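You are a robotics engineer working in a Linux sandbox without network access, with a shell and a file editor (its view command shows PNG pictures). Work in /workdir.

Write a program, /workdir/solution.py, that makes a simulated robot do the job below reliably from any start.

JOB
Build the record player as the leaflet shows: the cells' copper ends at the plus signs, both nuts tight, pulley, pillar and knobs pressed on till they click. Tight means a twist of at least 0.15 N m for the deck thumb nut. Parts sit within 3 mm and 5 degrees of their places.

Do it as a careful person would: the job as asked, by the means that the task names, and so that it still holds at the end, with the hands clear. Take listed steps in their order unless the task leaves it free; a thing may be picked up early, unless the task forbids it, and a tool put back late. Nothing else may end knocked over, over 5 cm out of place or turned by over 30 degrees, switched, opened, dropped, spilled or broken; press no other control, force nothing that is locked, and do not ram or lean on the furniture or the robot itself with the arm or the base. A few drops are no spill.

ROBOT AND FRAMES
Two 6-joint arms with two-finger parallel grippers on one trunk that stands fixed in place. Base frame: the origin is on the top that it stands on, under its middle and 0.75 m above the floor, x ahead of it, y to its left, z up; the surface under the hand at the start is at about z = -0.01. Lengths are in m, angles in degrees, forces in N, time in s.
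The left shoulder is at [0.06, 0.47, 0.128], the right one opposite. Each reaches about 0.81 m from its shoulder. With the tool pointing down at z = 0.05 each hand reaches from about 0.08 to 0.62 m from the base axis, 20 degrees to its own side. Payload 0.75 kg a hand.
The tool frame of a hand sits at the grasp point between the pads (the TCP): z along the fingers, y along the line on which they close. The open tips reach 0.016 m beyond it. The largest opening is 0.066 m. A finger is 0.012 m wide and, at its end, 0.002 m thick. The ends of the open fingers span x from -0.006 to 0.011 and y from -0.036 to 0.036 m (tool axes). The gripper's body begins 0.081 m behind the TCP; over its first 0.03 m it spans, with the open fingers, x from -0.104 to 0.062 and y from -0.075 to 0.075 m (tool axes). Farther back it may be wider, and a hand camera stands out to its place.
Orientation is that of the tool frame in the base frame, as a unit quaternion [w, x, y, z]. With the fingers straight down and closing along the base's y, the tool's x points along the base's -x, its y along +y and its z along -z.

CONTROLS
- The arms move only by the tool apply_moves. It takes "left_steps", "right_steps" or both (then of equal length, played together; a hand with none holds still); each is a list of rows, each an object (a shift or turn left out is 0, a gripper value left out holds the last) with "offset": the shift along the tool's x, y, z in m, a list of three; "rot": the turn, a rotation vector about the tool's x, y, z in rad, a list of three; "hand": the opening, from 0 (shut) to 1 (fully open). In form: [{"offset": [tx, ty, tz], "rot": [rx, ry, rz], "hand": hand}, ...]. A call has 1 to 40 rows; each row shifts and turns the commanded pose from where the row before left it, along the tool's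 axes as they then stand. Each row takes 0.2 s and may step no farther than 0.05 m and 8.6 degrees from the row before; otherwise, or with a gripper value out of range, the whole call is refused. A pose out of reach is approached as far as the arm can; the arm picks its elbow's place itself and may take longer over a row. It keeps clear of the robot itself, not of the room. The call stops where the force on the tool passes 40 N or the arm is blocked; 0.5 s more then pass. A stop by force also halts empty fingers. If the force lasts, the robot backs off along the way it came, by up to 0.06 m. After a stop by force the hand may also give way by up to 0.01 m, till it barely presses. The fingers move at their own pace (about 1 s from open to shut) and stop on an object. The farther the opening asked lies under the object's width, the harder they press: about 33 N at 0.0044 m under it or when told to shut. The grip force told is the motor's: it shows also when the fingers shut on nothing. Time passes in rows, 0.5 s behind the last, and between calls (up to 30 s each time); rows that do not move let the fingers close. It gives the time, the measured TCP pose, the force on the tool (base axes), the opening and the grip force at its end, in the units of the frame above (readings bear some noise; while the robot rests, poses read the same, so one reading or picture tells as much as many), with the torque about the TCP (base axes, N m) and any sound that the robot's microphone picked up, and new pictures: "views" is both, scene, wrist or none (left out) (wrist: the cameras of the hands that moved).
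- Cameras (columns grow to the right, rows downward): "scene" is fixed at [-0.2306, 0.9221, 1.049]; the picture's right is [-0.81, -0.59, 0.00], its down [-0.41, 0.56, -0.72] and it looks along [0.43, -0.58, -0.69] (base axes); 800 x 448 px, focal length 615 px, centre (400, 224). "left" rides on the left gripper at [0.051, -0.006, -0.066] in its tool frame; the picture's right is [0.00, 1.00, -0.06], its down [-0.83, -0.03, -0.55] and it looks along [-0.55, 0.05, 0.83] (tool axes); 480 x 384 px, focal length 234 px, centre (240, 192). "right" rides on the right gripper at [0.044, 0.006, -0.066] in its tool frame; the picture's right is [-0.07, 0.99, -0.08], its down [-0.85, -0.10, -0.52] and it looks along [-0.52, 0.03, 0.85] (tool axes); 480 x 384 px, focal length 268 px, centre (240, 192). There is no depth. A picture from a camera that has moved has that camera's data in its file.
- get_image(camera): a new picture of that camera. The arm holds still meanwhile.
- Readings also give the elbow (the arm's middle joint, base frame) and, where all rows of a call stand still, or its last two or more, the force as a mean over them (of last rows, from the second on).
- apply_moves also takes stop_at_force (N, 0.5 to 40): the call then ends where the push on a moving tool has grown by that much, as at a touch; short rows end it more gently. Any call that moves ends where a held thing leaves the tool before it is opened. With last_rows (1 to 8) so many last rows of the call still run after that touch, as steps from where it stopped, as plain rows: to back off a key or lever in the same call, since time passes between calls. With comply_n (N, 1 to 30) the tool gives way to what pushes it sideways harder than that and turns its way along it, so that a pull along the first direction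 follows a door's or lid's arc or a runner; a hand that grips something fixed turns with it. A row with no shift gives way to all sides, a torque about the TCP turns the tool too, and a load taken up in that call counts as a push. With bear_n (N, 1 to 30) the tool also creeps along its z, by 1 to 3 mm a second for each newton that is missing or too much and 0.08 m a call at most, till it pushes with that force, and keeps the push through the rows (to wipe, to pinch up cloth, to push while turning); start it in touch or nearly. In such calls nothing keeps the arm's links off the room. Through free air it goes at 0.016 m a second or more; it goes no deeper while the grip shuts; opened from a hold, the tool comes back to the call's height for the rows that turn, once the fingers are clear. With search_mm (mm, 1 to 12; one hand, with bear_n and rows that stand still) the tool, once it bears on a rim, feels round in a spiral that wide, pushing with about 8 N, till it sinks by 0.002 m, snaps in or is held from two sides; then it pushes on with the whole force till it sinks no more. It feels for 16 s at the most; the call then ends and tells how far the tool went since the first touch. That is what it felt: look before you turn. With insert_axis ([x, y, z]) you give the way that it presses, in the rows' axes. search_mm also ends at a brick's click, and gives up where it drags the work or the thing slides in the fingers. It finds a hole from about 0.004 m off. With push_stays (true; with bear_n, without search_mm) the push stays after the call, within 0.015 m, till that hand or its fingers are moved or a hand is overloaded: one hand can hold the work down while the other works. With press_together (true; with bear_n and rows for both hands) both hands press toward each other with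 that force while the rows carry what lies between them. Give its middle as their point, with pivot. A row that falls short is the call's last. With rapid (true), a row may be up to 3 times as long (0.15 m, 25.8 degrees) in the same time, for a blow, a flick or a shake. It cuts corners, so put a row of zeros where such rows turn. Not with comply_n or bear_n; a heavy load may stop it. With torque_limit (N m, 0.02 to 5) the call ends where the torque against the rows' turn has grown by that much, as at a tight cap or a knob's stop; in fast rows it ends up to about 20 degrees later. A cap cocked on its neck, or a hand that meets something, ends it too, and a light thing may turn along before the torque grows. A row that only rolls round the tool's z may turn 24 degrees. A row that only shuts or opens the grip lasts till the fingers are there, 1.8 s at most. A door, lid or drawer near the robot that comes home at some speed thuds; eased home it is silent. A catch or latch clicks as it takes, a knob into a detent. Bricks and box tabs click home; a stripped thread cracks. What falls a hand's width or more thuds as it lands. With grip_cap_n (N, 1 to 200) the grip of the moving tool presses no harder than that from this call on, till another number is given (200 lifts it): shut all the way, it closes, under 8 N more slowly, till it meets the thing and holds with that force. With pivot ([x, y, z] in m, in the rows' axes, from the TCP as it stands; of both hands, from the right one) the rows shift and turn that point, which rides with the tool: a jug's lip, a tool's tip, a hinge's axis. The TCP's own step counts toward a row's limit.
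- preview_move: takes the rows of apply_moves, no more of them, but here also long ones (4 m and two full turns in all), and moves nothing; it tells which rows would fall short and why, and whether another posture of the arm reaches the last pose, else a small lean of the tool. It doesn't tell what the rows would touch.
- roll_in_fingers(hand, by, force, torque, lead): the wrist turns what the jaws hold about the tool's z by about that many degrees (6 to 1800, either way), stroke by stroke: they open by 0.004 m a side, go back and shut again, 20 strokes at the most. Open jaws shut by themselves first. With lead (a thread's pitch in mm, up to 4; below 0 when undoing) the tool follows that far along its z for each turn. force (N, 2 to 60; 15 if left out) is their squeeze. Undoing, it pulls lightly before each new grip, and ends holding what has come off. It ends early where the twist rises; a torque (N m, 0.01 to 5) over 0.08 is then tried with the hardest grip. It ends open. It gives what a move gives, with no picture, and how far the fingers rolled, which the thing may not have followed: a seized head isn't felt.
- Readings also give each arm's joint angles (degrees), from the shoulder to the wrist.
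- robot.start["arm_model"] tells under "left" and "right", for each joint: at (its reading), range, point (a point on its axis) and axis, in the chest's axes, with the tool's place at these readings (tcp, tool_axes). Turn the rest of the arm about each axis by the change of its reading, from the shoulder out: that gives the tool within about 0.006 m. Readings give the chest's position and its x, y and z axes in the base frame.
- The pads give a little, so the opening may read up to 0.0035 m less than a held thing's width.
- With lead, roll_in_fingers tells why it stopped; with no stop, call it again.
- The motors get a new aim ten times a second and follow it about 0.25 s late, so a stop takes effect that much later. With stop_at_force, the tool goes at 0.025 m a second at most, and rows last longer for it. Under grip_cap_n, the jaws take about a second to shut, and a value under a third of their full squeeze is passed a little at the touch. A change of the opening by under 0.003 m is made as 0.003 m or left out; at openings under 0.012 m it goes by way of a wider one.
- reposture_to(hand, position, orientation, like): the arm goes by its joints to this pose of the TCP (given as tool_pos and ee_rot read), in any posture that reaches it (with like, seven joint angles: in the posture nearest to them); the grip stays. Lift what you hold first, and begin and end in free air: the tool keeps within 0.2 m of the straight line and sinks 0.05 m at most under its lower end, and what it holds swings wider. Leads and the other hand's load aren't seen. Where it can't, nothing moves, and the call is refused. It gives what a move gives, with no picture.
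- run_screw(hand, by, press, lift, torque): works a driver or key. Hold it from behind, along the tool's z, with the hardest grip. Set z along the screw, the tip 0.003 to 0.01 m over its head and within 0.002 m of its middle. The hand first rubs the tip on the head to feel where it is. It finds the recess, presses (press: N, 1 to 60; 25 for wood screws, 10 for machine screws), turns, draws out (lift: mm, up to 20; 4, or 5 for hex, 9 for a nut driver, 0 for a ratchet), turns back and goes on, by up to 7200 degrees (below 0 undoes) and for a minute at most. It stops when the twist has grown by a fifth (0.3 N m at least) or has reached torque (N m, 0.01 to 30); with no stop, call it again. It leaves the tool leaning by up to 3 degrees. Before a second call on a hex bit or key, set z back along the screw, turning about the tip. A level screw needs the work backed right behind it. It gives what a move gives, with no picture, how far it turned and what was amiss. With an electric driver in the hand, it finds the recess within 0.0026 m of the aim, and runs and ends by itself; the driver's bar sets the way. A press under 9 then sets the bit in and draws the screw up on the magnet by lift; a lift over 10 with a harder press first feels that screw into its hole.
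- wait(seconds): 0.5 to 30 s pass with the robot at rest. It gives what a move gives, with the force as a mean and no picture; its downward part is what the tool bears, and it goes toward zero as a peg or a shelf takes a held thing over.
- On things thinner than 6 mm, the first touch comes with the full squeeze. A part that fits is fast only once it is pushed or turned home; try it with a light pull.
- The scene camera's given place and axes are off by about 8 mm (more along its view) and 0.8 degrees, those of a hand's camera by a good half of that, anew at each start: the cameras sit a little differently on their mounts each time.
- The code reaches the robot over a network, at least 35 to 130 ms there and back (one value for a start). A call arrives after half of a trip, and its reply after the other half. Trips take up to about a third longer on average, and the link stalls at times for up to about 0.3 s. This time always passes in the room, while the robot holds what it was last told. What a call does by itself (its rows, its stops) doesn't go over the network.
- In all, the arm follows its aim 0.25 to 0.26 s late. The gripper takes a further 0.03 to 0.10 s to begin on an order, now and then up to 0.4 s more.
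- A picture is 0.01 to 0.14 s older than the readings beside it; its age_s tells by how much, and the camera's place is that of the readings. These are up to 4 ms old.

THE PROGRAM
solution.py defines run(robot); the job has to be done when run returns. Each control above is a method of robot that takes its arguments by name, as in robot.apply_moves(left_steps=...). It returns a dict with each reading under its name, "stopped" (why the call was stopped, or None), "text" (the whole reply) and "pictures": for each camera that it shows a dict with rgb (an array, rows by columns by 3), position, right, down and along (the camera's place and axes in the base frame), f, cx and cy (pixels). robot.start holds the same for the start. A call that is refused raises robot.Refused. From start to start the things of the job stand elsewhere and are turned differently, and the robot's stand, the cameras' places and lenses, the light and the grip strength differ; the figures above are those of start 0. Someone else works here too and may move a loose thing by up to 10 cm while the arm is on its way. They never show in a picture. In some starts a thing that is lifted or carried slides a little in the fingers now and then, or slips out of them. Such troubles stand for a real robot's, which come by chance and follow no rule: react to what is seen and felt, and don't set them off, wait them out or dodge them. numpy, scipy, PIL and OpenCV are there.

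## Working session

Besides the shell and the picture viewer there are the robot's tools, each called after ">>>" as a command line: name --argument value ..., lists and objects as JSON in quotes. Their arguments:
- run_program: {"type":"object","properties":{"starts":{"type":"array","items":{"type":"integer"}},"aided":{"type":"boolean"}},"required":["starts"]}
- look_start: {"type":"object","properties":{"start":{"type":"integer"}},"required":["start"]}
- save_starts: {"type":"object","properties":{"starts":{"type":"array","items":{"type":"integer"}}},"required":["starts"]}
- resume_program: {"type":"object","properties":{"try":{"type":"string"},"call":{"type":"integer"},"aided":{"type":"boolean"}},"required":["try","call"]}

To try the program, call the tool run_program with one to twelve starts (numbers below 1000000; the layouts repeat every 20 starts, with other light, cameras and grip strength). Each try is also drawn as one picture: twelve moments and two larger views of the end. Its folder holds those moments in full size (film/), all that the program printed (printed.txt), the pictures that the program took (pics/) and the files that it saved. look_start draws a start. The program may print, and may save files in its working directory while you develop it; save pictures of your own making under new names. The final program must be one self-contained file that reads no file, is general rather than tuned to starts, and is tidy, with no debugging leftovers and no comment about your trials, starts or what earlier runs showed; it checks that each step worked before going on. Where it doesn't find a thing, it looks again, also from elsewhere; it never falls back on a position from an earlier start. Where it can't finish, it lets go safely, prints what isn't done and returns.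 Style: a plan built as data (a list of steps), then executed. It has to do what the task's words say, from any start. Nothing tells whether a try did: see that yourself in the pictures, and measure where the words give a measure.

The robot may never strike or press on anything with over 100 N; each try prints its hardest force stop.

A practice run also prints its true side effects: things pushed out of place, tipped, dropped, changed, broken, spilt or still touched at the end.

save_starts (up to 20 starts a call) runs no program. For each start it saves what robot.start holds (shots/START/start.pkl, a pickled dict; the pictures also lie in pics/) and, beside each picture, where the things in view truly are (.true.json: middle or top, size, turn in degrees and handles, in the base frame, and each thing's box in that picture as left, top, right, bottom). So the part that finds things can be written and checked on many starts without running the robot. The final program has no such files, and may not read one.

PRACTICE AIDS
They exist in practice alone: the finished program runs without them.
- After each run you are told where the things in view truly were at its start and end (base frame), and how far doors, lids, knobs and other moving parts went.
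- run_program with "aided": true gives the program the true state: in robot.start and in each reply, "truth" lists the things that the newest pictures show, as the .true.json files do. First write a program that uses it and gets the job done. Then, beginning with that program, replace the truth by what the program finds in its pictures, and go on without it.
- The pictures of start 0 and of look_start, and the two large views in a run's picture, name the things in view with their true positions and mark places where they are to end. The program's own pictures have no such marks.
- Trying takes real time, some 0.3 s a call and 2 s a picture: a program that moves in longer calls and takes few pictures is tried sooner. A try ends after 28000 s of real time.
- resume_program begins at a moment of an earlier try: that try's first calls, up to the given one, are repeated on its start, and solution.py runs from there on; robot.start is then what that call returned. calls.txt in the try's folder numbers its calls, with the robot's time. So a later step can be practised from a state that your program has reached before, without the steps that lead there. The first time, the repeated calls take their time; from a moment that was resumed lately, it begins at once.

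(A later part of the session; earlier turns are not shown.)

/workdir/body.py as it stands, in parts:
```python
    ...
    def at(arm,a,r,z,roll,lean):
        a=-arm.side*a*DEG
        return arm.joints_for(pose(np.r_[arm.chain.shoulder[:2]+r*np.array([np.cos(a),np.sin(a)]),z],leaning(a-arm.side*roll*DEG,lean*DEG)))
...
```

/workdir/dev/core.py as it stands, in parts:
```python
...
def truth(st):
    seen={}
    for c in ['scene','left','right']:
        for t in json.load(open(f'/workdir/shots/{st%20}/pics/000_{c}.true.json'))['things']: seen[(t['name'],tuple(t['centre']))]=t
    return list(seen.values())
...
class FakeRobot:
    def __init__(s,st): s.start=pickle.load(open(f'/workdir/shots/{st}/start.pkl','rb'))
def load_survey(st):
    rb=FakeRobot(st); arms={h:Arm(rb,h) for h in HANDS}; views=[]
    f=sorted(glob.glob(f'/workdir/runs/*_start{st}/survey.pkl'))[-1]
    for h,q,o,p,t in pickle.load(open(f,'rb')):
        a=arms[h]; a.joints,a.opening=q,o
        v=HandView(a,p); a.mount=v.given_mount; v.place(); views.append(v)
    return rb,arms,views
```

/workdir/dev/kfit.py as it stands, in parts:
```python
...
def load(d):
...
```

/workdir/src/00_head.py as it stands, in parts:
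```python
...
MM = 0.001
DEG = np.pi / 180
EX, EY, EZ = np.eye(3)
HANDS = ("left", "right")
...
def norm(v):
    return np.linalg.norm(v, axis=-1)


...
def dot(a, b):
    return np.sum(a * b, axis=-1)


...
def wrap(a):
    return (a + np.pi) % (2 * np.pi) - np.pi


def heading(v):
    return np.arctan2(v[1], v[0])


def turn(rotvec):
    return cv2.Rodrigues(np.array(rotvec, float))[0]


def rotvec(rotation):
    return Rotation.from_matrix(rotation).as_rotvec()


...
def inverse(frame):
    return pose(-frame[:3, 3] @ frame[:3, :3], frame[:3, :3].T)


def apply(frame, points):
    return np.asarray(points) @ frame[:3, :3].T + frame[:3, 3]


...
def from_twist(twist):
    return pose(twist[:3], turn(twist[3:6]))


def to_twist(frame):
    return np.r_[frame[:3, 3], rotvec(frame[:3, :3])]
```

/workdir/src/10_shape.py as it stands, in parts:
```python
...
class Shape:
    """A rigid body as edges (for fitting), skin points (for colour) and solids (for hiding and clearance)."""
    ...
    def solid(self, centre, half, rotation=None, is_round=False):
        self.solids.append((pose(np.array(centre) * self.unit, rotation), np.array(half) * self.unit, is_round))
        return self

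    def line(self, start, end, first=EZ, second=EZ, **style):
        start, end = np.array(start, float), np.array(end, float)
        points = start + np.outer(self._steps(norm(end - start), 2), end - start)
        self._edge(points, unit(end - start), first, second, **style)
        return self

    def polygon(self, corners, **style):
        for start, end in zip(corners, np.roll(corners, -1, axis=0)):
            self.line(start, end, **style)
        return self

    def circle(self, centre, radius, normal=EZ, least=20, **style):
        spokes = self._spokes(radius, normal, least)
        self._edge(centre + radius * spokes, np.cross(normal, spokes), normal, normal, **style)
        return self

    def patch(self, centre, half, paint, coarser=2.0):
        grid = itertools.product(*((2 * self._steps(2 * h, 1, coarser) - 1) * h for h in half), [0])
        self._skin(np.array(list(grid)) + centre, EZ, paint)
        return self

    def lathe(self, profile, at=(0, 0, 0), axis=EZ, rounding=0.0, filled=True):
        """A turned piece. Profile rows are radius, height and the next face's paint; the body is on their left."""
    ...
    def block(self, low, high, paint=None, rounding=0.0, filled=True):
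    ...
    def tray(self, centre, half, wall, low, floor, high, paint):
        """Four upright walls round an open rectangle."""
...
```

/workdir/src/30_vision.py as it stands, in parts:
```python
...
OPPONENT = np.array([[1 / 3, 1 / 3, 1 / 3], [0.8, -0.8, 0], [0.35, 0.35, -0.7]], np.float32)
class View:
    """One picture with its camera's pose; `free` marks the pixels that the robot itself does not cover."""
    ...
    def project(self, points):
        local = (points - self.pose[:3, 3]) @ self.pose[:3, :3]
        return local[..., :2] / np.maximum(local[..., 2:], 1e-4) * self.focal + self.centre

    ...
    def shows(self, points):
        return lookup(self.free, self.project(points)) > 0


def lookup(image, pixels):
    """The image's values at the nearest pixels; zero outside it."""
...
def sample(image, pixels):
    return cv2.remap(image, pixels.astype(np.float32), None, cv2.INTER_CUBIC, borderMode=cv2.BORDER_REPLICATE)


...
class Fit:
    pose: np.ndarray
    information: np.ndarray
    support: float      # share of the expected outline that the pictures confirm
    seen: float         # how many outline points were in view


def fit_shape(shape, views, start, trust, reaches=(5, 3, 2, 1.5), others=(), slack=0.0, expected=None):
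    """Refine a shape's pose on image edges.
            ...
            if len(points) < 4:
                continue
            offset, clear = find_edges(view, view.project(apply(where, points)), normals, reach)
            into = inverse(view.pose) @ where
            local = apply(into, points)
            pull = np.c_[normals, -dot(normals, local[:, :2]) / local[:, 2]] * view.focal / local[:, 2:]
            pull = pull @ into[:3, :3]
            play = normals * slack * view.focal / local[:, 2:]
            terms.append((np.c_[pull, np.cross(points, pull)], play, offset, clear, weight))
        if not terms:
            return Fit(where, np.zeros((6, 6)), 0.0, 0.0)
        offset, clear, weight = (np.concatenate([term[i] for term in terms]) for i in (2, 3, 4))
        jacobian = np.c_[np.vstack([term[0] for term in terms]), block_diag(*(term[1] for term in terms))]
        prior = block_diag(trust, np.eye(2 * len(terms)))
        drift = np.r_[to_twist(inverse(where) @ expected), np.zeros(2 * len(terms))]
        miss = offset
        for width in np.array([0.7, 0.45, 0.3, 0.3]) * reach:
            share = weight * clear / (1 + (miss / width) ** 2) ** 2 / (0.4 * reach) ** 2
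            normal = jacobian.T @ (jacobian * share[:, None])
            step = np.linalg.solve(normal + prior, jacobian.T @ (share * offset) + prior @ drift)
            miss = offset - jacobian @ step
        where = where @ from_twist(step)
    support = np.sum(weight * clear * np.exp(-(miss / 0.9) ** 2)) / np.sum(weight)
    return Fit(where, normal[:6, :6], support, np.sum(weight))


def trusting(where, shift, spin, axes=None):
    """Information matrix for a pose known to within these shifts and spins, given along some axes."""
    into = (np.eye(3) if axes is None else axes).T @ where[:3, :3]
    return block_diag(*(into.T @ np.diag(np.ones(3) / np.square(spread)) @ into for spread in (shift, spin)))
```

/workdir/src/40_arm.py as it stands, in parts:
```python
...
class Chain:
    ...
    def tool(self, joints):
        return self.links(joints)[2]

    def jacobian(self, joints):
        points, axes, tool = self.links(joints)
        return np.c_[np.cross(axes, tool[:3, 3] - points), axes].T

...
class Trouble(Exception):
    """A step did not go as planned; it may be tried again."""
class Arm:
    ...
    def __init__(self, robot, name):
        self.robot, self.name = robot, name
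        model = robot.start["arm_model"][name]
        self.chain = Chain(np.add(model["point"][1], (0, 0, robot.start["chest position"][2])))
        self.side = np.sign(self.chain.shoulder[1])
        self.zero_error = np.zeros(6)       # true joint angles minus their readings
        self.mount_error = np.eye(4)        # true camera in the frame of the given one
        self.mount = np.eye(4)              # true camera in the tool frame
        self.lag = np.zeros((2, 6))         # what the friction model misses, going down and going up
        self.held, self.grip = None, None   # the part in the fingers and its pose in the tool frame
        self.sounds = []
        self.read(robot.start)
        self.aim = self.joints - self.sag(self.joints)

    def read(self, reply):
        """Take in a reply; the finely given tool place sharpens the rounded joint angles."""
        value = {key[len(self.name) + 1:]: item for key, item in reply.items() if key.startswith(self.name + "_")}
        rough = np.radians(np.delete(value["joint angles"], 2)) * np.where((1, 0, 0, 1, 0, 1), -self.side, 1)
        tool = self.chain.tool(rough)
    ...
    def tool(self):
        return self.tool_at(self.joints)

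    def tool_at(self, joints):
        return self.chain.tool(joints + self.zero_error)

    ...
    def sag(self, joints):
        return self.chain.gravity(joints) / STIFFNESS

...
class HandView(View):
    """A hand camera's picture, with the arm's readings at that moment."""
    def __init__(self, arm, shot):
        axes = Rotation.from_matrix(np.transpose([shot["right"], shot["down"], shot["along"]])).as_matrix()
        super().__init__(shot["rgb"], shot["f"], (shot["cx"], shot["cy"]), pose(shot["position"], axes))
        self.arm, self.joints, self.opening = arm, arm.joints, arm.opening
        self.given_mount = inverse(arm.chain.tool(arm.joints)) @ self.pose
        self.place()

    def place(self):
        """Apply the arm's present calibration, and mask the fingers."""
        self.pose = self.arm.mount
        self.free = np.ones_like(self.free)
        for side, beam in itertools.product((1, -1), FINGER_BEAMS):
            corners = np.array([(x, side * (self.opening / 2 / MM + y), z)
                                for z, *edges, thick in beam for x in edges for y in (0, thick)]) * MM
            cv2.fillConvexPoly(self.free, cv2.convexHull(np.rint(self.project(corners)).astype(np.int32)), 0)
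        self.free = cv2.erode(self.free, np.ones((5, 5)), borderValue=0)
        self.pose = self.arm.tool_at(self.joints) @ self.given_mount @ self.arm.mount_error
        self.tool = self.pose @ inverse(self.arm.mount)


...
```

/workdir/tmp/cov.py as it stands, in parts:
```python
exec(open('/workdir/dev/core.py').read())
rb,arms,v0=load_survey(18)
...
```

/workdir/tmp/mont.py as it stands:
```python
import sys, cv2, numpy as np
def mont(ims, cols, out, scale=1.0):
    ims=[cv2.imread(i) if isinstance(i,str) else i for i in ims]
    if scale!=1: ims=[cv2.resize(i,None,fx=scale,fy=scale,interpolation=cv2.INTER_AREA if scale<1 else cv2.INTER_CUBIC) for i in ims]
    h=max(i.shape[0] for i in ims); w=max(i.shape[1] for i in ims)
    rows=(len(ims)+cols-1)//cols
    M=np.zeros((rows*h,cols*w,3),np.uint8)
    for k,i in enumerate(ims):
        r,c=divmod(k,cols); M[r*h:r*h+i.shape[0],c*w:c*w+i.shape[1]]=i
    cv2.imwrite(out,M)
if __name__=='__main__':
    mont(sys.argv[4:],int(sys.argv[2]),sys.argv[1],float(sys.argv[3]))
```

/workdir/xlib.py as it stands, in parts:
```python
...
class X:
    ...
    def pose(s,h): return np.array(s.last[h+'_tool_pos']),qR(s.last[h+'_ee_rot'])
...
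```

```bash
cd /workdir && python3 - <<'EOF'
s=open('src/40_arm.py').read()
s=s.replace('''        self.mount_error = np.eye(4)        # true camera in the frame of the given one
        self.mount = np.eye(4)              # true camera in the tool frame
''','')
s=s.replace('''        self.aim = self.joints - self.sag(self.joints)

    def read(''','''        self.aim = self.joints - self.sag(self.joints)
        shot = robot.start["pictures"][name]
        axes = Rotation.from_matrix(np.transpose([shot["right"], shot["down"], shot["along"]])).as_matrix()
        self.mount = inverse(self.tool) @ pose(shot["position"], axes)      # the camera in the tool frame

    def read(''')
s=s.replace('''        axes = Rotation.from_matrix(np.transpose([shot["right"], shot["down"], shot["along"]])).as_matrix()
        super().__init__(shot["rgb"], shot["f"], (shot["cx"], shot["cy"]), pose(shot["position"], axes))
        self.arm, self.joints, self.opening = arm, arm.joints, arm.opening
        self.given_mount = inverse(arm.chain.tool(arm.joints)) @ self.pose
''','''        super().__init__(shot["rgb"], shot["f"], (shot["cx"], shot["cy"]), arm.mount)
        self.arm, self.joints, self.opening = arm, arm.joints, arm.opening
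''')
s=s.replace('''        self.pose = self.arm.tool_at(self.joints) @ self.given_mount @ self.arm.mount_error
        self.tool = self.pose @ inverse(self.arm.mount)
''','''        self.tool = self.arm.tool_at(self.joints)
        self.pose = self.tool @ self.arm.mount
''')
open('src/40_arm.py','w').write(s)
s=open('dev/core.py').read()
s=s.replace("v=HandView(a,p); a.mount=v.given_mount; v.place(); views.append(v)","v=HandView(a,p); v.given=pose(p['position'],np.transpose([p['right'],p['down'],p['along']])); views.append(v)")
open('dev/core.py','w').write(s)
EOF
cat > src/50_calibrate.py <<'EOF'
# ---------------------------------------------------------------------------
# Calibration: where the cameras sit, and how far the joints' readings are off
# ---------------------------------------------------------------------------

def finger_edges(opening):
    """The edges of both fingers that their camera sees, in the tool frame."""
    shape = Shape(spacing=1.5)
    for side in (1, -1):
        for start, end, weight in FINGER_LINES:
            ends = (np.array([start, end]) + opening / 2 / MM * EY) * (1, side, 1)
            shape.line(*ends, -side * EY, -side * EY, crease=weight)
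    return shape


def calibrate_mount(arm, views):
    """Place the camera against the fingers, which alone stay sharp in the mean of its pictures."""
    mean = View(np.mean([view.rgb for view in views], 0).round(), views[0].focal, views[0].centre + 0.5, arm.mount)
    fingers, trust = finger_edges(views[0].opening), trusting(np.eye(4), 3.5 * MM, 0.45 * DEG)
    fits = [fit_shape(fingers, [mean], pose(np.multiply(start, 4 * MM)), trust, (12, 8, 5, 3, 2, 1.5),
                      expected=np.eye(4)) for start in itertools.product((-1, 0, 1), repeat=3)]
    best = max(fits, key=lambda fit: fit.support)
    if best.support < 0.4:
        raise Trouble(f"the {arm.name} camera does not show the fingers")
    arm.mount = inverse(best.pose) @ arm.mount
    return best.information + trust


def match_features(views):
    """Pairs of picture points that look alike: the two views' numbers and the rays in their cameras' axes."""
    sift, found, pairs, rays = cv2.SIFT_create(900, contrastThreshold=0.015), [], [], []
    for view in views:
        grey = cv2.cvtColor(view.rgb, cv2.COLOR_RGB2GRAY)
        points, looks = sift.detectAndCompute(grey, cv2.erode(view.free, np.ones((9, 9))))
        pixels = np.reshape([point.pt for point in points], (-1, 2)) - 0.25
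        looks = np.sqrt(looks / looks.sum(1, keepdims=True)) if points else None
        found.append((view.rays(pixels) @ view.pose[:3, :3], looks))
    for (i, (rays_i, looks_i)), (j, (rays_j, looks_j)) in itertools.combinations(enumerate(found), 2):
        if min(len(rays_i), len(rays_j)) < 8:
            continue
        unlike = 1 - looks_i @ looks_j.T
        own, other = np.arange(len(unlike)), unlike.argmin(1)
        keep, nearest = unlike.argmin(0)[other] == own, unlike[own, other]
        unlike[own, other] = 1
        keep &= nearest < 0.6 * unlike.min(1)
        if keep.sum() >= 8:
            chosen = np.flatnonzero(keep)[np.argsort(nearest[keep])[:80]]
            pairs += [(i, j)] * len(chosen)
            rays += list(np.stack([rays_i[chosen], rays_j[other[chosen]]], 1))
    return np.array(pairs), np.array(rays)


def crossings(cameras, pairs, rays):
    """For pairs of rays: the angle by which they miss each other, and where they come nearest."""
    first, second = np.einsum("nkij,nkj->kni", cameras[pairs, :3, :3], rays)
    base = cameras[pairs[:, 1], :3, 3] - cameras[pairs[:, 0], :3, 3]
    normal, beside_first, beside_second = np.cross(first, second), np.cross(base, first), np.cross(base, second)
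    miss = dot(base, normal) / np.hypot(norm(beside_first), norm(beside_second))
    depth = dot(beside_second, normal) / np.maximum(dot(normal, normal), 1e-12)
    depth = np.where((depth > 0) & (norm(normal) > 0.2), depth, np.nan)
    return miss, cameras[pairs[:, 0], :3, 3] + depth[:, None] * first


def calibrate(arms, views):
    """Find the joints' zero errors that make matching rays meet; returns the points where they do."""
    own = [[view for view in views if view.arm is arm] for arm in arms]
    prior = block_diag(*(block_diag(np.diag(1 / ZERO_ERROR_SPREAD ** 2), calibrate_mount(arm, its_views))
                         for arm, its_views in zip(arms, own)))
    views = sum(own, [])
    for view in views:
        view.place()
    pairs, rays = match_features(views)
    joints = [np.array([view.joints for view in its_views]) for its_views in own]

    def cross(errors):
        cameras = [arm.chain.tool(readings + error[:6]) @ from_twist(error[6:]) @ arm.mount
                   for arm, readings, error in zip(arms, joints, errors.reshape(-1, 12))]
        return crossings(np.concatenate(cameras), pairs, rays)

    errors = np.zeros(len(prior))
    for width in np.r_[np.geomspace(4, 0.15, 14), 0.15, 0.15, 0.15] * DEG:
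        miss = cross(errors)[0]
        slopes = np.transpose([(cross(errors + 1e-6 * step)[0] - miss) / 1e-6 for step in np.eye(len(errors))])
        share = 0.2 / (width ** 2 * (1 + (miss / width) ** 2) ** 1.5)
        errors -= np.linalg.solve(slopes.T @ (slopes * share[:, None]) + prior,
                                  slopes.T @ (share * miss) + prior @ errors)
    miss, points = cross(errors)
    for arm, error in zip(arms, errors.reshape(-1, 12)):
        arm.zero_error, arm.mount = error[:6], from_twist(error[6:]) @ arm.mount
    for view in views:
        view.place()
    points = points[(abs(miss) < 0.3 * DEG) & np.isfinite(points[:, 0])]
    if len(points) < 200:
        raise Trouble("the hand cameras' pictures do not agree")
    return points


ZERO_ERROR_SPREAD = np.radians([1.0, 1, 1, 2, 2, 4])
FINGER_LINES = (((-1.48, 0, 15.85), (8.78, 0, 15.85), 1), ((-1.48, 0, 15.85), (-9.6, 0, -35), 1),
                ((8.78, 0.7, 15.85), (17.7, 11.7, -20), 1), ((12.35, 0, 1.5), (17.7, 0, -20), 0.3),
                ((4.72, 0, -5.28), (0.24, 0, -30), 0.5), ((4.72, 0, -5.28), (13.2, 0, -35), 1))
EOF
cat > dev/t_cal.py <<'EOF'
exec(open('/workdir/dev/core.py').read())
for st in map(int,sys.argv[1:]):
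    rb,arms,views=load_survey(st); t0=time.time()
    d=np.array([to_twist(inverse(v.pose)@v.given) for v in views]); m0={h:arms[h].mount for h in HANDS}
    pts=calibrate(list(arms.values()),views)
    z=pts[abs(pts[:,2])<0.02,2]; hist,e=np.histogram(z,40,(-.02,.02)); zt=np.median(z[abs(z-e[hist.argmax()]-.0005)<.003])
    c=[t for t in truth(st) if t['name']=='record player case'][0]
    print(st,'%.1fs'%(time.time()-t0),len(pts),'table %.1f true board %.1f'%(zt*1000,c['foot_top_z'][0]*1000),'given-chain',(abs(d).max(0)*1000).round(1))
    for h in HANDS: print('   ',np.degrees(arms[h].zero_error),(arms[h].mount[:3,3]-m0[h][:3,3])*1000,np.degrees(rotvec(arms[h].mount[:3,:3]@m0[h][:3,:3].T)))
    pickle.dump(({h:(arms[h].zero_error,arms[h].mount) for h in HANDS},pts),open(f'/workdir/tmp/cal{st}.pkl','wb'))
EOF
export OMP_NUM_THREADS=1 OPENBLAS_NUM_THREADS=1; (python3 dev/t_cal.py 0 1 2 3 4 6 > tmp/o1 2>&1 & python3 dev/t_cal.py 9 12 13 14 16 18 > tmp/o2 2>&1; wait); cat tmp/o1 tmp/o2
```

```text
0 3.7s 2319 table 18.5 true board 2.0 given-chain [0.4 0.3 0.5 2.2 3.5 2.1]
    [ 1.74 -0.54  0.31 -2.29  1.45 -4.66] [-7.06  2.58  4.47] [-0.01 -0.59  0.23]
    [ 0.11 -0.02 -0.84  2.24 -1.17 -1.29] [ 1.19 -0.38 -2.98] [-0.41 -0.85 -0.32]
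1 3.6s 2328 table 13.3 true board 2.0 given-chain [0.5 0.4 0.4 2.1 1.6 2.3]
    [-0.11  0.23 -0.66 -1.07 -1.65 -0.11] [  7.04  -0.33 -12.53] [ 0.23 -0.28  0.1 ]
    [ 0.01  0.09  0.21 -1.07 -0.97 -0.03] [-1.17 -2.73  1.75] [-0.6  -0.22 -0.79]
2 3.8s 3575 table 17.9 true board 9.0 given-chain [0.6 0.4 0.5 2.8 3.2 2.2]
    [ 1.37  0.39 -0.13 -4.31 -1.45  1.12] [ 5.96  2.74 -8.25] [-0.27  0.34  0.68]
    [ 0.28  0.82 -0.42 -1.55 -0.76 -1.68] [-1.03 -3.21  0.56] [-0.28 -0.1   0.12]
3 3.8s 2276 table 16.5 true board 7.0 given-chain [0.5 0.6 0.6 2.4 2.2 4.9]
    [ 0.64  0.14 -0.94 -1.79  0.25 -1.68] [ 4.53  1.02 -6.98] [0.68 0.66 0.33]
    [-0.36  0.22 -0.35  0.42  0.45  1.84] [-1.2  -3.06 -1.98] [-0.16 -0.36  0.09]
4 3.2s 2451 table 18.1 true board 9.0 given-chain [0.4 0.4 0.4 2.6 3.9 2.3]
    [-0.17 -0.22  0.21  0.36 -1.84  3.74] [ 1.13 -0.15 -7.37] [ 0.12  0.15 -0.01]
    [-1.78  0.08 -0.56  3.44  1.    0.89] [ 1.47  3.65 -2.22] [-0.49  0.13  0.32]
6 3.6s 2089 table 12.8 true board 11.0 given-chain [0.4 0.5 0.6 2.5 1.8 1.5]
    [-1.21  0.82 -0.52  2.01 -0.87 -0.99] [1.95 0.1  0.4 ] [0.68 0.72 0.12]
    [-0.86  0.38  0.31  0.45  1.46 -0.23] [-1.45  3.18 -4.47] [-0.35 -0.48 -0.33]
9 3.4s 2250 table 13.6 true board 10.0 given-chain [0.4 0.5 0.5 4.4 2.4 2.7]
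    [ 0.56  0.42 -0.99  0.53  0.89  0.02] [-6.18 -0.34 -3.3 ] [ 0.37 -0.45 -0.49]
    [ 0.52 -0.11 -0.15  1.19 -3.29 -0.24] [ 5.26 -0.07 -0.43] [-0.06  0.34 -0.44]
12 3.9s 3399 table 16.2 true board 7.0 given-chain [0.4 0.4 0.3 2.7 3.9 3. ]
    [-1.09  0.39 -0.25  1.24 -0.41  0.79] [ 1.69  0.82 -4.  ] [-0.27 -0.15 -0.7 ]
    [ 0.57  0.1   0.69 -3.31  1.12  2.8 ] [ 0.99 -1.29 -2.3 ] [-0.2  -0.32 -0.3 ]
13 3.7s 2205 table 18.3 true board 11.0 given-chain [0.4 0.5 0.3 1.7 1.4 2.9]
    [-0.95  0.31 -0.54  1.79  1.27  4.76] [ 0.07 -2.09  3.02] [0.05 0.16 0.39]
    [-0.26 -0.04  0.39  0.39  1.15  3.32] [ 0.28 -4.26 -3.1 ] [-0.3  -0.98 -0.06]
14 4.2s 2681 table 15.8 true board 5.0 given-chain [0.5 0.3 0.6 3.2 2.1 2.8]
    [-2.64  0.3  -0.13  5.35 -0.84  3.38] [4.17 0.67 1.3 ] [-0.49  0.29 -0.23]
    [-0.25 -0.36  0.53 -1.18  2.62  1.96] [-0.62 -0.25  1.28] [-0.1  -0.15 -0.19]
16 3.6s 2653 table 15.3 true board 6.0 given-chain [0.4 0.5 0.3 2.2 2.7 2.7]
    [-0.15  0.55 -0.38  0.89 -0.3   0.06] [ 3.93  4.25 -0.62] [ 0.18  0.44 -0.21]
    [-1.42  0.34 -0.22  4.11 -0.59  1.33] [ 2.07 -2.   -0.22] [-0.23 -0.3  -0.4 ]
18 3.7s 2653 table 14.4 true board 7.0 given-chain [0.5 0.6 0.6 3.2 3.1 2.3]
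    [-0.96 -0.32  0.01  2.67  1.05  2.24] [-8.47  0.05  5.48] [ 0.15 -0.61  0.02]
    [-0.04  0.02 -0.03  0.68  0.12  1.81] [-7.9   0.47  7.33] [ 0.02 -0.89  0.66]
```

```bash
cd /workdir && cat >> dev/core.py <<'EOF'
def load_cal(st):
    rb,arms,views=load_survey(st); c,pts=pickle.load(open(f'/workdir/tmp/cal{st}.pkl','rb'))
    for h in HANDS: arms[h].zero_error,arms[h].mount=c[h]
    for v in views: v.place()
    return rb,arms,views,pts
def ortho(views,z,step=.0015,x=(.68,0),y=(.56,-.56),far=.45):
    g=np.stack(np.meshgrid(np.arange(*x,-step),np.arange(*y,-step),[z],indexing='ij'),-1)[:,:,0].astype(np.float32); S=[]
    for v in views:
        u=v.project(g); im=sample(v.rgb,u).astype(np.float16); im[(lookup(v.free,u)==0)|(norm(g-v.pose[:3,3])>far)]=np.nan; S.append(im)
    S=np.sort(np.array(S),0); n=np.isfinite(S).sum(0)
    return np.nan_to_num(np.take_along_axis(S,(n//2)[None],0)[0]).astype(np.uint8)[...,::-1].copy()
EOF
python3 - <<'EOF'
exec(open('/workdir/dev/core.py').read())
ims=[]
for st in (1,6):
    rb,arms,views,pts=load_cal(st)
    print(np.histogram(pts[:,2],np.arange(-.03,.06,.005))[0])
    ims.append(ortho(views,[t for t in truth(st) if t['name']=='record player case'][0]['foot_top_z'][0]+.01))
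p=rb.start['pictures']['left']; print(p['position'],p['right'])
print(np.array([to_twist(inverse(v.arm.chain.tool(v.joints))@v.given) for v in views[:18]]).std(0)*1000)
mont(ims,2,'tmp/a.png')
EOF
```

```text
[  1   2   4  17  13  11  30  77 148  75 114 154 177 101  82  37  82]
[  2   1   2   4  11   8  27  35  89  93 114 107 113  50  40  42  69]
[0.23 0.02 0.3 ] [-0.03  1.   -0.05]
[0.12 0.11 0.13 0.88 0.76 0.62]
```

View /workdir/tmp/a.png

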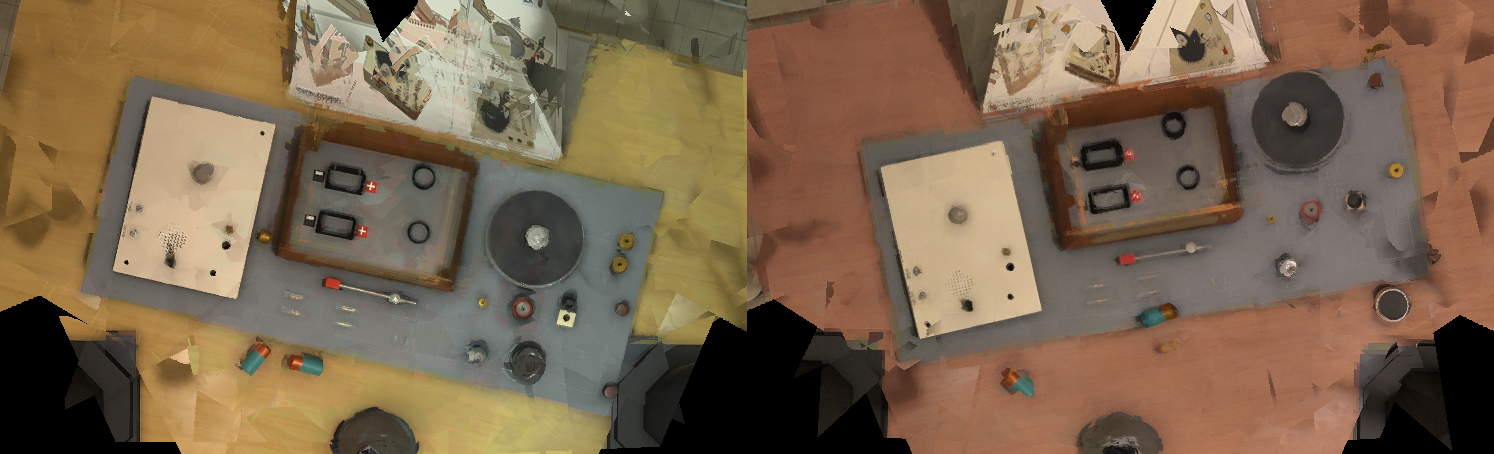

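```bash
cd /workdir && python3 - <<'EOF'
exec(open('/workdir/dev/core.py').read())
import collections
D=collections.defaultdict(list)
for st in range(20):
    T=truth(st); s=[t for t in T if t['name']=='record player case'][0]['size'][0]/.28
    for t in T:
        if t['tilt']==0: D[t['name']].append(np.array(t['size'])/s*1000)
for k,v in D.items(): print(k,np.mean(v,0),np.std(v,0),len(v))
print([t for t in truth(18) if 'speaker' in t['name']])
print([t for t in truth(0) if 'tone arm'== t['name']])
EOF
ls runs/003_start0 runs/004_start1 runs/004_start1/pics | head -50; ls tmp
```

```text
record player case [280.   199.81  62.99] [0.   0.38 0.24] 20
turntable motor [30.05 30.05 52.87] [0.37 0.37 0.28] 20
small loudspeaker [51.89 51.89 28.04] [0.3  0.3  0.37] 18
deck plate [280.   199.81  33.92] [0.   0.38 0.34] 20
idler wheel [31.96 31.96 10.12] [0.35 0.35 0.3 ] 20
turntable platter [155.98 155.98  25.14] [0.35 0.35 0.34] 20
deck thumb nut [25.14 25.14 12.04] [0.34 0.34 0.3 ] 39
motor pulley [14.11 14.11 12.04] [0.28 0.28 0.3 ] 19
push-on control cap [22.08 22.08 16.1 ] [0.34 0.34 0.28] 37
baby cell [50.15 26.07 26.07] [0.27 0.35 0.35] 14
tone arm [ 18.12 148.03  18.12] [0.24 0.3  0.24] 17
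counterweight [18.14 14.08 18.14] [0.24 0.26 0.24] 13
tone arm pillar [22.11 22.11 39.93] [0.32 0.32 0.3 ] 15
grey project board [861.34 360.67  24.46] [0.04 0.24 0.03] 2
[{'name': 'small loudspeaker', 'centre': [0.294, -0.457, 0.013], 'size': [0.051, 0.051, 0.028], 'yaw': -11.0, 'tilt': 57, 'foot_top_z': [-0.024, 0.051], 'box': [48, 52, 86, 92]}]
[{'name': 'tone arm', 'centre': [0.151, 0.172, -0.001], 'size': [0.017, 0.144, 0.017], 'yaw': -128.0, 'tilt': 90, 'foot_top_z': [-0.011, 0.008]}]
runs/003_start0:
calls.txt
film
film.png
log.pkl
pics
printed.txt
solution.py

runs/004_start1:
calls.txt
film
film.png
log.pkl
out.txt
pics
printed.txt
solution.py

runs/004_start1/pics:
000_left.json
000_left.png
000_right.json
000_right.png
000_scene.json
000_scene.png
006_left.json
006_left.png
009_left.json
009_left.png
011_left.json
011_left.png
015_left.json
015_left.png
017_left.json
017_left.png
023_right.json
023_right.png
026_right.json
026_right.png
030_right.json
030_right.png
033_right.json
033_right.png
037_left.json
037_left.png
040_left.json
040_left.png
044_left.json
044_left.png
a.png
b.png
bav13.pkl
bav16.pkl
bav9.pkl
cal0.pkl
cal1.pkl
cal12.pkl
cal13.pkl
cal14.pkl
cal16.pkl
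cal18.pkl
cal2.pkl
cal3.pkl
cal4.pkl
cal6.pkl
cal9.pkl
cov.py
fc.pkl
mont.py
o1
o2
```

```bash
cd /workdir && cat > src/20_kit.py <<'EOF'
# ---------------------------------------------------------------------------
# The kit at its nominal size (mm); the deck's axes are the case's when it is on
# ---------------------------------------------------------------------------

FLOOR, RIM, DECK_TOP = 10, 45, 49
BOARD_HALF, BOARD_THICKNESS = (430, 180), 12
STUDS = ((122, -82), (-122, 82))
HOLDERS = ((-60, 36), (-60, -36))
KNOB_SHAFTS = ((36, -80), (76, -80))
MOTOR_AXIS, SPEAKER_AXIS, PILLAR_AXIS, IDLER_AXIS, PLATTER_AXIS = (61.5, 65.8), (70, -20), (108, 55), (37.5, 65.8), (-35, 5)
ARM_REST = (108, -12.2)


def build_board(shape):
    shape.spacing = 15
    return shape.block((*np.negative(BOARD_HALF), -BOARD_THICKNESS), (*BOARD_HALF, 0), "grey")


def build_case(shape):
    shape.spacing = 5
    shape.tray((0, 0), (140, 100), 8, 3.6, FLOOR, RIM, "wood").solid((0, 0, FLOOR / 2), (132, 92, FLOOR / 2))
    shape.spacing = 3
    for x, y in HOLDERS:
        shape.tray((x, y), (29.6, 16.9), 3.4, FLOOR, FLOOR, 20.3, "black")
        for sign, paint in ((42, "red"), (-42, "black")):
            shape.polygon([(x + sign + 9 * i, y + 9 * j, FLOOR) for i, j in SQUARE])
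            for i, j in SQUARE:
                shape.patch((x + sign + 5.5 * i, y + 5.5 * j, FLOOR), (2, 2), paint, 0.6)
    for x, y in STUDS:
        shape.block((x - 10, y - 10, FLOOR), (x + 10, y + 10, RIM), "pine")
        shape.lathe([(3, RIM, "steel"), (3, 63, "steel"), (0, 63, None)], (x, y, 0), rounding=1)
    for axis, outer, inner, top in ((MOTOR_AXIS, 18.3, 15.5, 18), (SPEAKER_AXIS, 17.6, 14.2, 16)):
        shape.lathe([(outer + 5, FLOOR, None), (outer, FLOOR, "black"), (outer, top, "black"), (inner, top, "black"),
                     (inner, FLOOR, None), (0, FLOOR, None)], (*axis, 0), filled=False)
    return shape


def build_deck(shape):
    shape.spacing = 6
    shape.block((-140, -100, RIM - DECK_TOP), (140, 100, 0), "cream")
    shape.spacing = 2
    for axis, radius in ((STUDS[0], 3.3), (STUDS[1], 3.3), (MOTOR_AXIS, 6.4), (PILLAR_AXIS, 4.9)):
        shape.circle((*axis, 0), radius)
    shape.lathe([(15, 0, None), (11.7, 0, "steel"), (11.7, 15.5, "steel"), (0, 15.5, None)], (*PLATTER_AXIS, 0),
                rounding=2)
    for axis, collar, top in ((IDLER_AXIS, 4.8, 14.4), (KNOB_SHAFTS[0], 2.9, 11.8), (KNOB_SHAFTS[1], 2.9, 11.8)):
        shape.lathe([(9, 0, None), (5.9, 0, "steel"), (5.9, collar, "steel"), (2.9, collar, "steel"),
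                     (2.9, top, "steel"), (0, top, None)], (*axis, 0), rounding=0.5)
    x, y = ARM_REST
    shape.block((x - 7.5, y - 3.55, 0), (x + 7.5, y + 3.55, 20.8), "black")
    for side in (1, -1):
        shape.block((x + 4.5 * side, y - 3.55, 20.8), (x + 7.5 * side, y + 3.55, 29), "black")
    return shape


def build_tone_arm(shape):
    shape.lathe([(0, 0, "steel"), (9, 0, "steel"), (9, 18, "steel"), (0, 18, None)], rounding=0.8)
    shape.lathe([(3.5, -92, "steel"), (3.5, -8, None)], (0, 0, 10.5), EY)
    shape.lathe([(3.5, 8, "steel"), (3.5, 18, "steel"), (2.5, 18, "steel"), (2.5, 32, "steel"), (0, 32, None)],
                (0, 0, 10.5), EY)
    return shape.block((-8, -116, 1), (8, -92, 13), "red", rounding=0.8)


def turned_from(*profile):
    return lambda shape: shape.lathe(profile, rounding=0.8)


def ring(radius, height, bore, paint):
    return turned_from((0, 0, None), (bore, 0, paint), (radius, 0, paint), (radius, height, paint),
                       (bore, height, None), (0, height, None))


@dataclass(frozen=True)
class Kind:
    name: str
    build: object
    paint: str = None       # the colour that gives it away,
    mark: tuple = None      # where that colour is, and its radius (mm)
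    tilts: tuple = (0,)     # the ways it may lie: turns about its y axis (degrees)


BOARD = Kind("board", build_board)
CASE = Kind("case", build_case)
DECK = Kind("deck", build_deck)
SPEAKER = Kind("speaker", turned_from((0, 0, "dark"), (14, 0, "dark"), (14, 10, "dark"), (24, 20, "steel"), (26, 20, "steel"),
                                      (26, 28, "steel"), (23, 28, "dark"), (0, 28, None)),
               "dark", (0, 0, 24, 20), (0, 25, 57, 180))
MOTOR = Kind("motor", turned_from((0, 0, "steel"), (15, 0, "steel"), (15, 8, "blue"), (15, 18, "steel"), (15, 26, "steel"),
                                  (5, 26, "steel"), (5, 42.5, "steel"), (2.3, 42.5, "steel"), (2.3, 53, "steel"), (0, 53, None)),
             "blue", (0, 0, 13, 18), (0, 25, 90))
CELL = Kind("cell", turned_from((0, -25, "teal"), (13, -25, "teal"), (13, 9, "copper"), (13, 24, "copper"), (0, 24, None)),
            "teal", (0, 0, -8, 14), (70, 90, 110, 0, 180))
NUT = Kind("nut", ring(12.5, 12, 3, "brass"), "brass", (0, 0, 7, 12), (0, 30, 90))
PULLEY = Kind("pulley", ring(7, 12, 2.6, "brass"), "brass", (0, 0, 7, 7), (0, 90))
WEIGHT = Kind("counterweight", ring(9, 14, 3, "brass"), "brass", (0, 0, 7, 9), (0, 90))
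KNOB = Kind("knob", turned_from((0, 0, "brown"), (11, 0, "brown"), (11, 16, "brown"), (0, 16, None)),
            "brown", (0, 0, 9, 11), (0, 30, 90))
IDLER = Kind("idler", turned_from((0, 0, None), (3, 0, "steel"), (11, 0, "red"), (16, 0, "red"), (16, 10, "red"),
                                  (11, 10, "steel"), (3, 10, None), (0, 10, None)),
             "red", (0, 0, 7, 17), (0, 25, 90))
PILLAR = Kind("pillar", turned_from((0, 0, "steel"), (4.6, 0, "steel"), (4.6, 9, "dark"), (11, 9, "dark"), (11, 26, "dark"),
                                    (3, 26, "steel"), (3, 40, "steel"), (0, 40, None)),
              "dark", (0, 0, 18, 11), (0, 90))
PLATTER = Kind("platter", turned_from((0, 0, "steel"), (78, 0, "steel"), (78, 8, "steel"), (74, 8, "dark"), (74, 10, "dark"),
                                      (16.5, 10, "steel"), (16.5, 22, "steel"), (3, 22, "steel"), (3, 25, "steel"), (0, 25, None)),
               "dark", (0, 0, 10, 75))
TONE_ARM = Kind("tone arm", build_tone_arm, "red", (0, -104, 8, 10), (0, 90, -90))
KINDS = (SPEAKER, MOTOR, CELL, NUT, PULLEY, WEIGHT, KNOB, IDLER, PILLAR, PLATTER, TONE_ARM)
EOF
python3 - <<'EOF'
s=open('src/30_vision.py').read()
s=s.replace('''    seen: float         # how many outline points were in view
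''','''    seen: float         # how many outline points were in view
    stretch: float = 0.0        # by what share the shape looks larger than it is modelled
''')
s=s.replace("terms.append((np.c_[pull, np.cross(points, pull)], play, offset, clear, weight))","terms.append((np.c_[pull, np.cross(points, pull)], play, offset, clear, weight, dot(pull, points)))")
s=s.replace("offset, clear, weight = (np.concatenate([term[i] for term in terms]) for i in (2, 3, 4))","offset, clear, weight, growth = (np.concatenate([term[i] for term in terms]) for i in (2, 3, 4, 5))")
s=s.replace('''    return Fit(where, normal[:6, :6], support, np.sum(weight))
''','''    growth -= jacobian @ np.linalg.solve(normal + prior, jacobian.T @ (share * growth))
    return Fit(where, normal[:6, :6], support, np.sum(weight), share * growth @ miss / (share * growth @ growth + 1))
''')
open('src/30_vision.py','w').write(s)
EOF
cat > src/55_find.py <<'EOF'
# ---------------------------------------------------------------------------
# Finding things in pictures
# ---------------------------------------------------------------------------

GRID_STEP = 3 * MM
GRID = np.stack(np.meshgrid(np.arange(-0.06, 0.74, GRID_STEP), np.arange(-0.66, 0.66, GRID_STEP), [0.0],
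                            indexing="ij"), -1)[:, :, 0]


def peaks(score, apart, count):
    """The grid places of the highest local maxima."""
    top = (score == ndimage.maximum_filter(score, 2 * int(apart / GRID_STEP) + 1)) & (score > 0)
    return [tuple(cell) for cell in np.argwhere(top)[np.argsort(-score[top])[:count]]]


def level_edges(views, height):
    """Edges on which the views agree at this height, as vectors of twice their direction."""
    total, count = 0.0, 0.5
    for view in views:
        pixels = view.project(GRID + height * EZ)
        shown = cv2.erode(lookup(view.free, pixels), np.ones((3, 3))) * (norm(GRID - view.pose[:3, 3]) < 0.5)
        plan = sample(cv2.GaussianBlur(view.rgb, (0, 0), 1.2), pixels).astype(np.float32) @ OPPONENT.T
        doubled = ((cv2.Sobel(plan, -1, 0, 1) + 1j * cv2.Sobel(plan, -1, 1, 0)) ** 2).sum(-1)
        total, count = total + shown * doubled / (abs(doubled) + 40 ** 2), count + shown
    return ndimage.gaussian_filter(total / count, 1.0)


def rectangles(views, height, half, scales, count=3):
    """Likely level rectangles of this size: the pose of their middle, and their scale."""
    spectrum = np.fft.fft2(level_edges(views, height))
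    options = list(itertools.product(scales, np.arange(0, np.pi, 6 / max(half))))
    corners = np.array([complex(i * half[0], j * half[1]) for i, j in SQUARE]) * MM / GRID_STEP
    sides = np.roll(corners, -1) - corners
    border = corners + np.linspace(0, 1, 200)[:, None] * sides
    best, choice = np.zeros(spectrum.shape), np.zeros(spectrum.shape, int)
    for index, (scale, yaw) in enumerate(options):
        cells, template = np.rint(border * scale * np.exp(1j * yaw)), np.zeros_like(spectrum)
        np.add.at(template, (cells.real.astype(int), cells.imag.astype(int)),
                  np.broadcast_to(-(sides * np.exp(1j * yaw)) ** 2 / abs(sides), cells.shape))
        score = np.fft.ifft2(spectrum * np.fft.fft2(template).conj()).real
        best, choice = np.maximum(best, score), np.where(score > best, index, choice)
    return [(pose(GRID[cell] + height * EZ, turn(options[choice[cell]][1] * EZ)), options[choice[cell]][0])
            for cell in peaks(best, 0.03, count)]


def nearest_views(views, points, count):
    """The views that show most of these points, and largest."""
    points = np.reshape(points, (-1, 3))
    worth = [np.mean(view.shows(points) / norm(points - view.pose[:3, 3])) for view in views]
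    return [views[i] for i in np.argsort(worth)[::-1][:count] if worth[i] > 0]
EOF
cat > dev/t_big.py <<'EOF'
exec(open('/workdir/dev/core.py').read())
for st in map(int,sys.argv[1:]):
    rb,arms,views,pts=load_cal(st); T=truth(st); out={}
    s0=[t for t in T if t['name']=='record player case'][0]['size'][0]/.28
    for kind,name,h,dz,half in((CASE,'record player case',.05,RIM,(137,97)),(DECK,'deck plate',12,0,(140,100)),(BOARD,None,0,0,BOARD_HALF)):
        t0=time.time(); res=[]
        if kind is not CASE: h=out['case'][2,3]+h*MM*out['s']
        for P,s in rectangles(views,h,half,(.92,.96,1.0,1.04) if kind is CASE else (out['s'],),2 if kind is not BOARD else 1):
            for flip in (0,np.pi):
                G=P@pose((0,0,-dz*MM*s),turn(EZ*flip)); sc=s
                V=nearest_views(views,apply(G,kind.build(Shape(s)).edges[::10,:3]),12)
                for reaches in ((10,6),(5,3),(3,2),(2,1.5)):
                    f=fit_shape(kind.build(Shape(sc)),V,G,trusting(G,.01,(.01,.01,.05)),reaches,slack=.5*MM); G=f.pose
                    if kind is CASE: sc*=1+f.stretch
                res.append((f.support,sc,f))
        res.sort(key=lambda r:-r[0]); _,sc,f=res[0]; out[kind.name]=f.pose
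        if kind is CASE: out['s']=sc
        t=[t for t in T if t['name']==name]
        sh=kind.build(Shape(sc)); V=nearest_views(views,apply(f.pose,sh.edges[::10,:3]),8)
        each=np.array([to_twist(inverse(f.pose)@fit_shape(sh,[v],f.pose,trusting(f.pose,.003,.003),(3,2,1.5)).pose)[:3]*1000 for v in V])
        print(st,kind.name,'%.1fs'%(time.time()-t0),np.array([r[0] for r in res]),'s %.3f/%.3f %+.3f'%(sc,s0,f.stretch),'tilt',f.pose[:2,2]/DEG,'rms',np.sqrt((each**2).mean(0)),*([(f.pose[:3,3]-np.r_[t[0]['centre'][:2],t[0]['foot_top_z'][0]])*1000,'%.1f'%(wrap(heading(f.pose[:3,0])-t[0]['yaw']*DEG)/DEG)] if t else [(f.pose[2,3]-out['case'][2,3])*1000]))
    pickle.dump(out,open(f'/workdir/tmp/big{st}.pkl','wb'))
EOF
cat > dev/both.sh <<'EOF'
export OMP_NUM_THREADS=1 OPENBLAS_NUM_THREADS=1; cd /workdir
python3 $1 0 1 2 3 4 6 > tmp/o1 2>&1 & python3 $1 9 12 13 14 16 18 > tmp/o2 2>&1; wait; cat tmp/o1 tmp/o2
EOF
bash dev/both.sh dev/t_big.py
```

```text
0 case 5.9s [0.69 0.41 0.11 0.1 ] s 0.964/0.971 +0.001 tilt [-0.46  0.09] rms [0.95 0.82 0.97] [0.44 6.12 5.47] 1.3
0 deck 2.8s [0.73 0.38 0.25 0.24] s 0.964/0.971 +0.002 tilt [-0.33 -0.02] rms [0.81 0.8  0.75] [-5.37  3.97 10.41] 1.3
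0 board 2.4s [0.6  0.58] s 0.964/0.971 -0.001 tilt [ 0.51 -0.1 ] rms [2.05 1.88 1.11] 2.0600430490836157
1 case 5.5s [0.68 0.38 0.12 0.11] s 0.953/0.954 +0.000 tilt [-0.03 -0.23] rms [0.89 0.4  0.88] [ 3.89 -2.   -0.2 ] -0.5
1 deck 2.7s [0.78 0.38 0.22 0.21] s 0.953/0.954 -0.003 tilt [ 0.03 -0.11] rms [0.59 0.51 0.79] [ 6.29 -3.39  4.5 ] -0.5
1 board 2.3s [0.67 0.66] s 0.953/0.954 +0.001 tilt [0.02 0.06] rms [1.06 1.56 1.6 ] 0.5879141615475226
2 case 5.5s [0.67 0.42 0.17 0.15] s 0.981/0.986 +0.001 tilt [0.18 0.31] rms [0.45 0.47 0.96] [ 5.23 -3.28 -2.85] 0.1
2 deck 2.7s [0.75 0.4  0.26 0.23] s 0.981/0.986 +0.001 tilt [0.62 0.07] rms [0.68 0.58 0.41] [ 4.79 -3.3   3.3 ] -0.2
2 board 2.3s [0.55 0.55] s 0.981/0.986 -0.000 tilt [0.88 0.06] rms [1.34 0.92 1.02] 2.0536948882465875
3 case 5.4s [0.6  0.4  0.17 0.16] s 0.952/0.957 -0.000 tilt [ 0.55 -0.25] rms [0.99 0.65 0.81] [ 0.44 -1.29  1.73] -0.6
3 deck 2.6s [0.56 0.32 0.26 0.24] s 0.952/0.957 +0.001 tilt [ 0.48 -0.18] rms [1.41 1.46 1.93] [ 0.74 -2.14  8.09] 0.2
3 board 2.2s [0.56 0.54] s 0.952/0.957 +0.001 tilt [ 0.89 -0.11] rms [0.96 0.57 0.8 ] 0.9381942774834648
4 case 5.2s [0.69 0.44 0.12 0.12] s 0.943/0.946 -0.001 tilt [0.1  0.23] rms [0.7  0.81 1.01] [ 3.2  -0.56  0.4 ] -0.3
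4 deck 2.7s [0.72 0.42 0.26 0.25] s 0.943/0.946 -0.002 tilt [-0.05  0.37] rms [0.74 0.51 0.78] [ 4.53 -0.77  4.72] -0.5
4 board 2.2s [0.6  0.57] s 0.943/0.946 -0.000 tilt [0.63 0.56] rms [1.55 1.11 1.13] 1.4239940176736416
6 case 5.2s [0.69 0.36 0.13 0.11] s 0.941/0.943 +0.001 tilt [0.94 0.03] rms [0.87 0.64 0.68] [-3.12 -3.05 -3.38] -0.4
6 deck 2.6s [0.56 0.35 0.26 0.25] s 0.941/0.943 +0.002 tilt [ 0.94 -0.23] rms [1.45 1.01 1.47] [ 0.82 -2.79  2.27] -0.2
6 board 2.1s [0.59 0.58] s 0.941/0.943 +0.001 tilt [ 0.68 -0.15] rms [1.03 1.27 1.99] -0.5825519459837937
9 case 6.1s [0.68 0.39 0.12 0.1 ] s 0.947/0.950 -0.001 tilt [ 0.2  -0.25] rms [1.29 1.01 0.52] [4.   6.06 4.82] 0.7
9 deck 3.0s [0.62 0.36 0.25 0.23] s 0.947/0.950 -0.000 tilt [ 0.33 -0.04] rms [1.31 1.69 1.34] [-0.03  6.44 10.56] 0.5
9 board 2.4s [0.62 0.56] s 0.947/0.950 +0.001 tilt [ 0.03 -0.34] rms [1.86 0.78 0.86] -0.35178122283125585
12 case 5.7s [0.65 0.42 0.08 0.07] s 0.944/0.939 -0.000 tilt [0.2 0.1] rms [0.61 0.45 0.83] [-2.65 -5.05 -2.62] -0.9
12 deck 2.8s [0.75 0.39 0.24 0.24] s 0.944/0.939 -0.003 tilt [0.47 0.14] rms [0.32 0.29 0.51] [-0.09 -3.37  1.66] -0.4
12 board 2.3s [0.58 0.52] s 0.944/0.939 -0.001 tilt [ 0.26 -0.01] rms [1.06 1.78 1.06] -0.8943600371858229
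13 case 5.1s [0.59 0.36 0.12 0.11] s 0.975/0.982 +0.000 tilt [0.07 0.28] rms [0.98 1.27 1.46] [-7.9  -0.12  4.08] -0.1
13 deck 2.6s [0.63 0.38 0.22 0.19] s 0.975/0.982 +0.002 tilt [0.17 0.18] rms [1.44 0.78 0.61] [-6.64 -0.74  9.72] -0.5
13 board 2.3s [0.55 0.53] s 0.975/0.982 -0.000 tilt [0.75 0.18] rms [0.87 1.13 0.97] 1.4793611694101423
14 case 5.3s [0.65 0.36 0.13 0.12] s 0.996/0.989 +0.000 tilt [0.3  0.37] rms [0.35 0.77 0.88] [-5.13 -2.47  0.54] -1.3
14 deck 2.6s [0.76 0.37 0.22 0.18] s 0.996/0.989 -0.005 tilt [0.28 0.37] rms [0.41 0.88 0.67] [ 0.88 -1.81  2.85] -0.6
14 board 2.2s [0.61 0.59] s 0.996/0.989 -0.000 tilt [0.21 0.52] rms [1.06 0.5  0.33] -0.23585713810806308
16 case 5.4s [0.73 0.46 0.11 0.08] s 0.977/0.979 +0.000 tilt [0.45 0.09] rms [0.39 0.12 0.26] [ 2.19  1.35 -1.54] -0.2
16 deck 2.6s [0.79 0.38 0.22 0.18] s 0.977/0.979 -0.001 tilt [ 0.39 -0.01] rms [0.74 0.44 1.1 ] [2.57 1.11 3.01] 0.4
16 board 2.3s [0.65 0.63] s 0.977/0.979 +0.001 tilt [0.49 0.12] rms [0.6  0.44 0.61] -0.03643087915934304
18 case 5.6s [0.6  0.3  0.11 0.11] s 0.993/0.986 -0.000 tilt [-0.2   0.44] rms [1.06 1.52 1.26] [-2.51  0.82  3.8 ] 0.0
18 deck 2.7s [0.6  0.33 0.23 0.23] s 0.993/0.986 -0.003 tilt [-0.18  0.27] rms [1.33 1.54 1.08] [-3.11  1.36  6.18] 0.2
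18 board 2.1s [0.43 0.43] s 0.993/0.986 -0.000 tilt [0.92 0.47] rms [1.5  1.47 0.46] 0.00932017517605091
```

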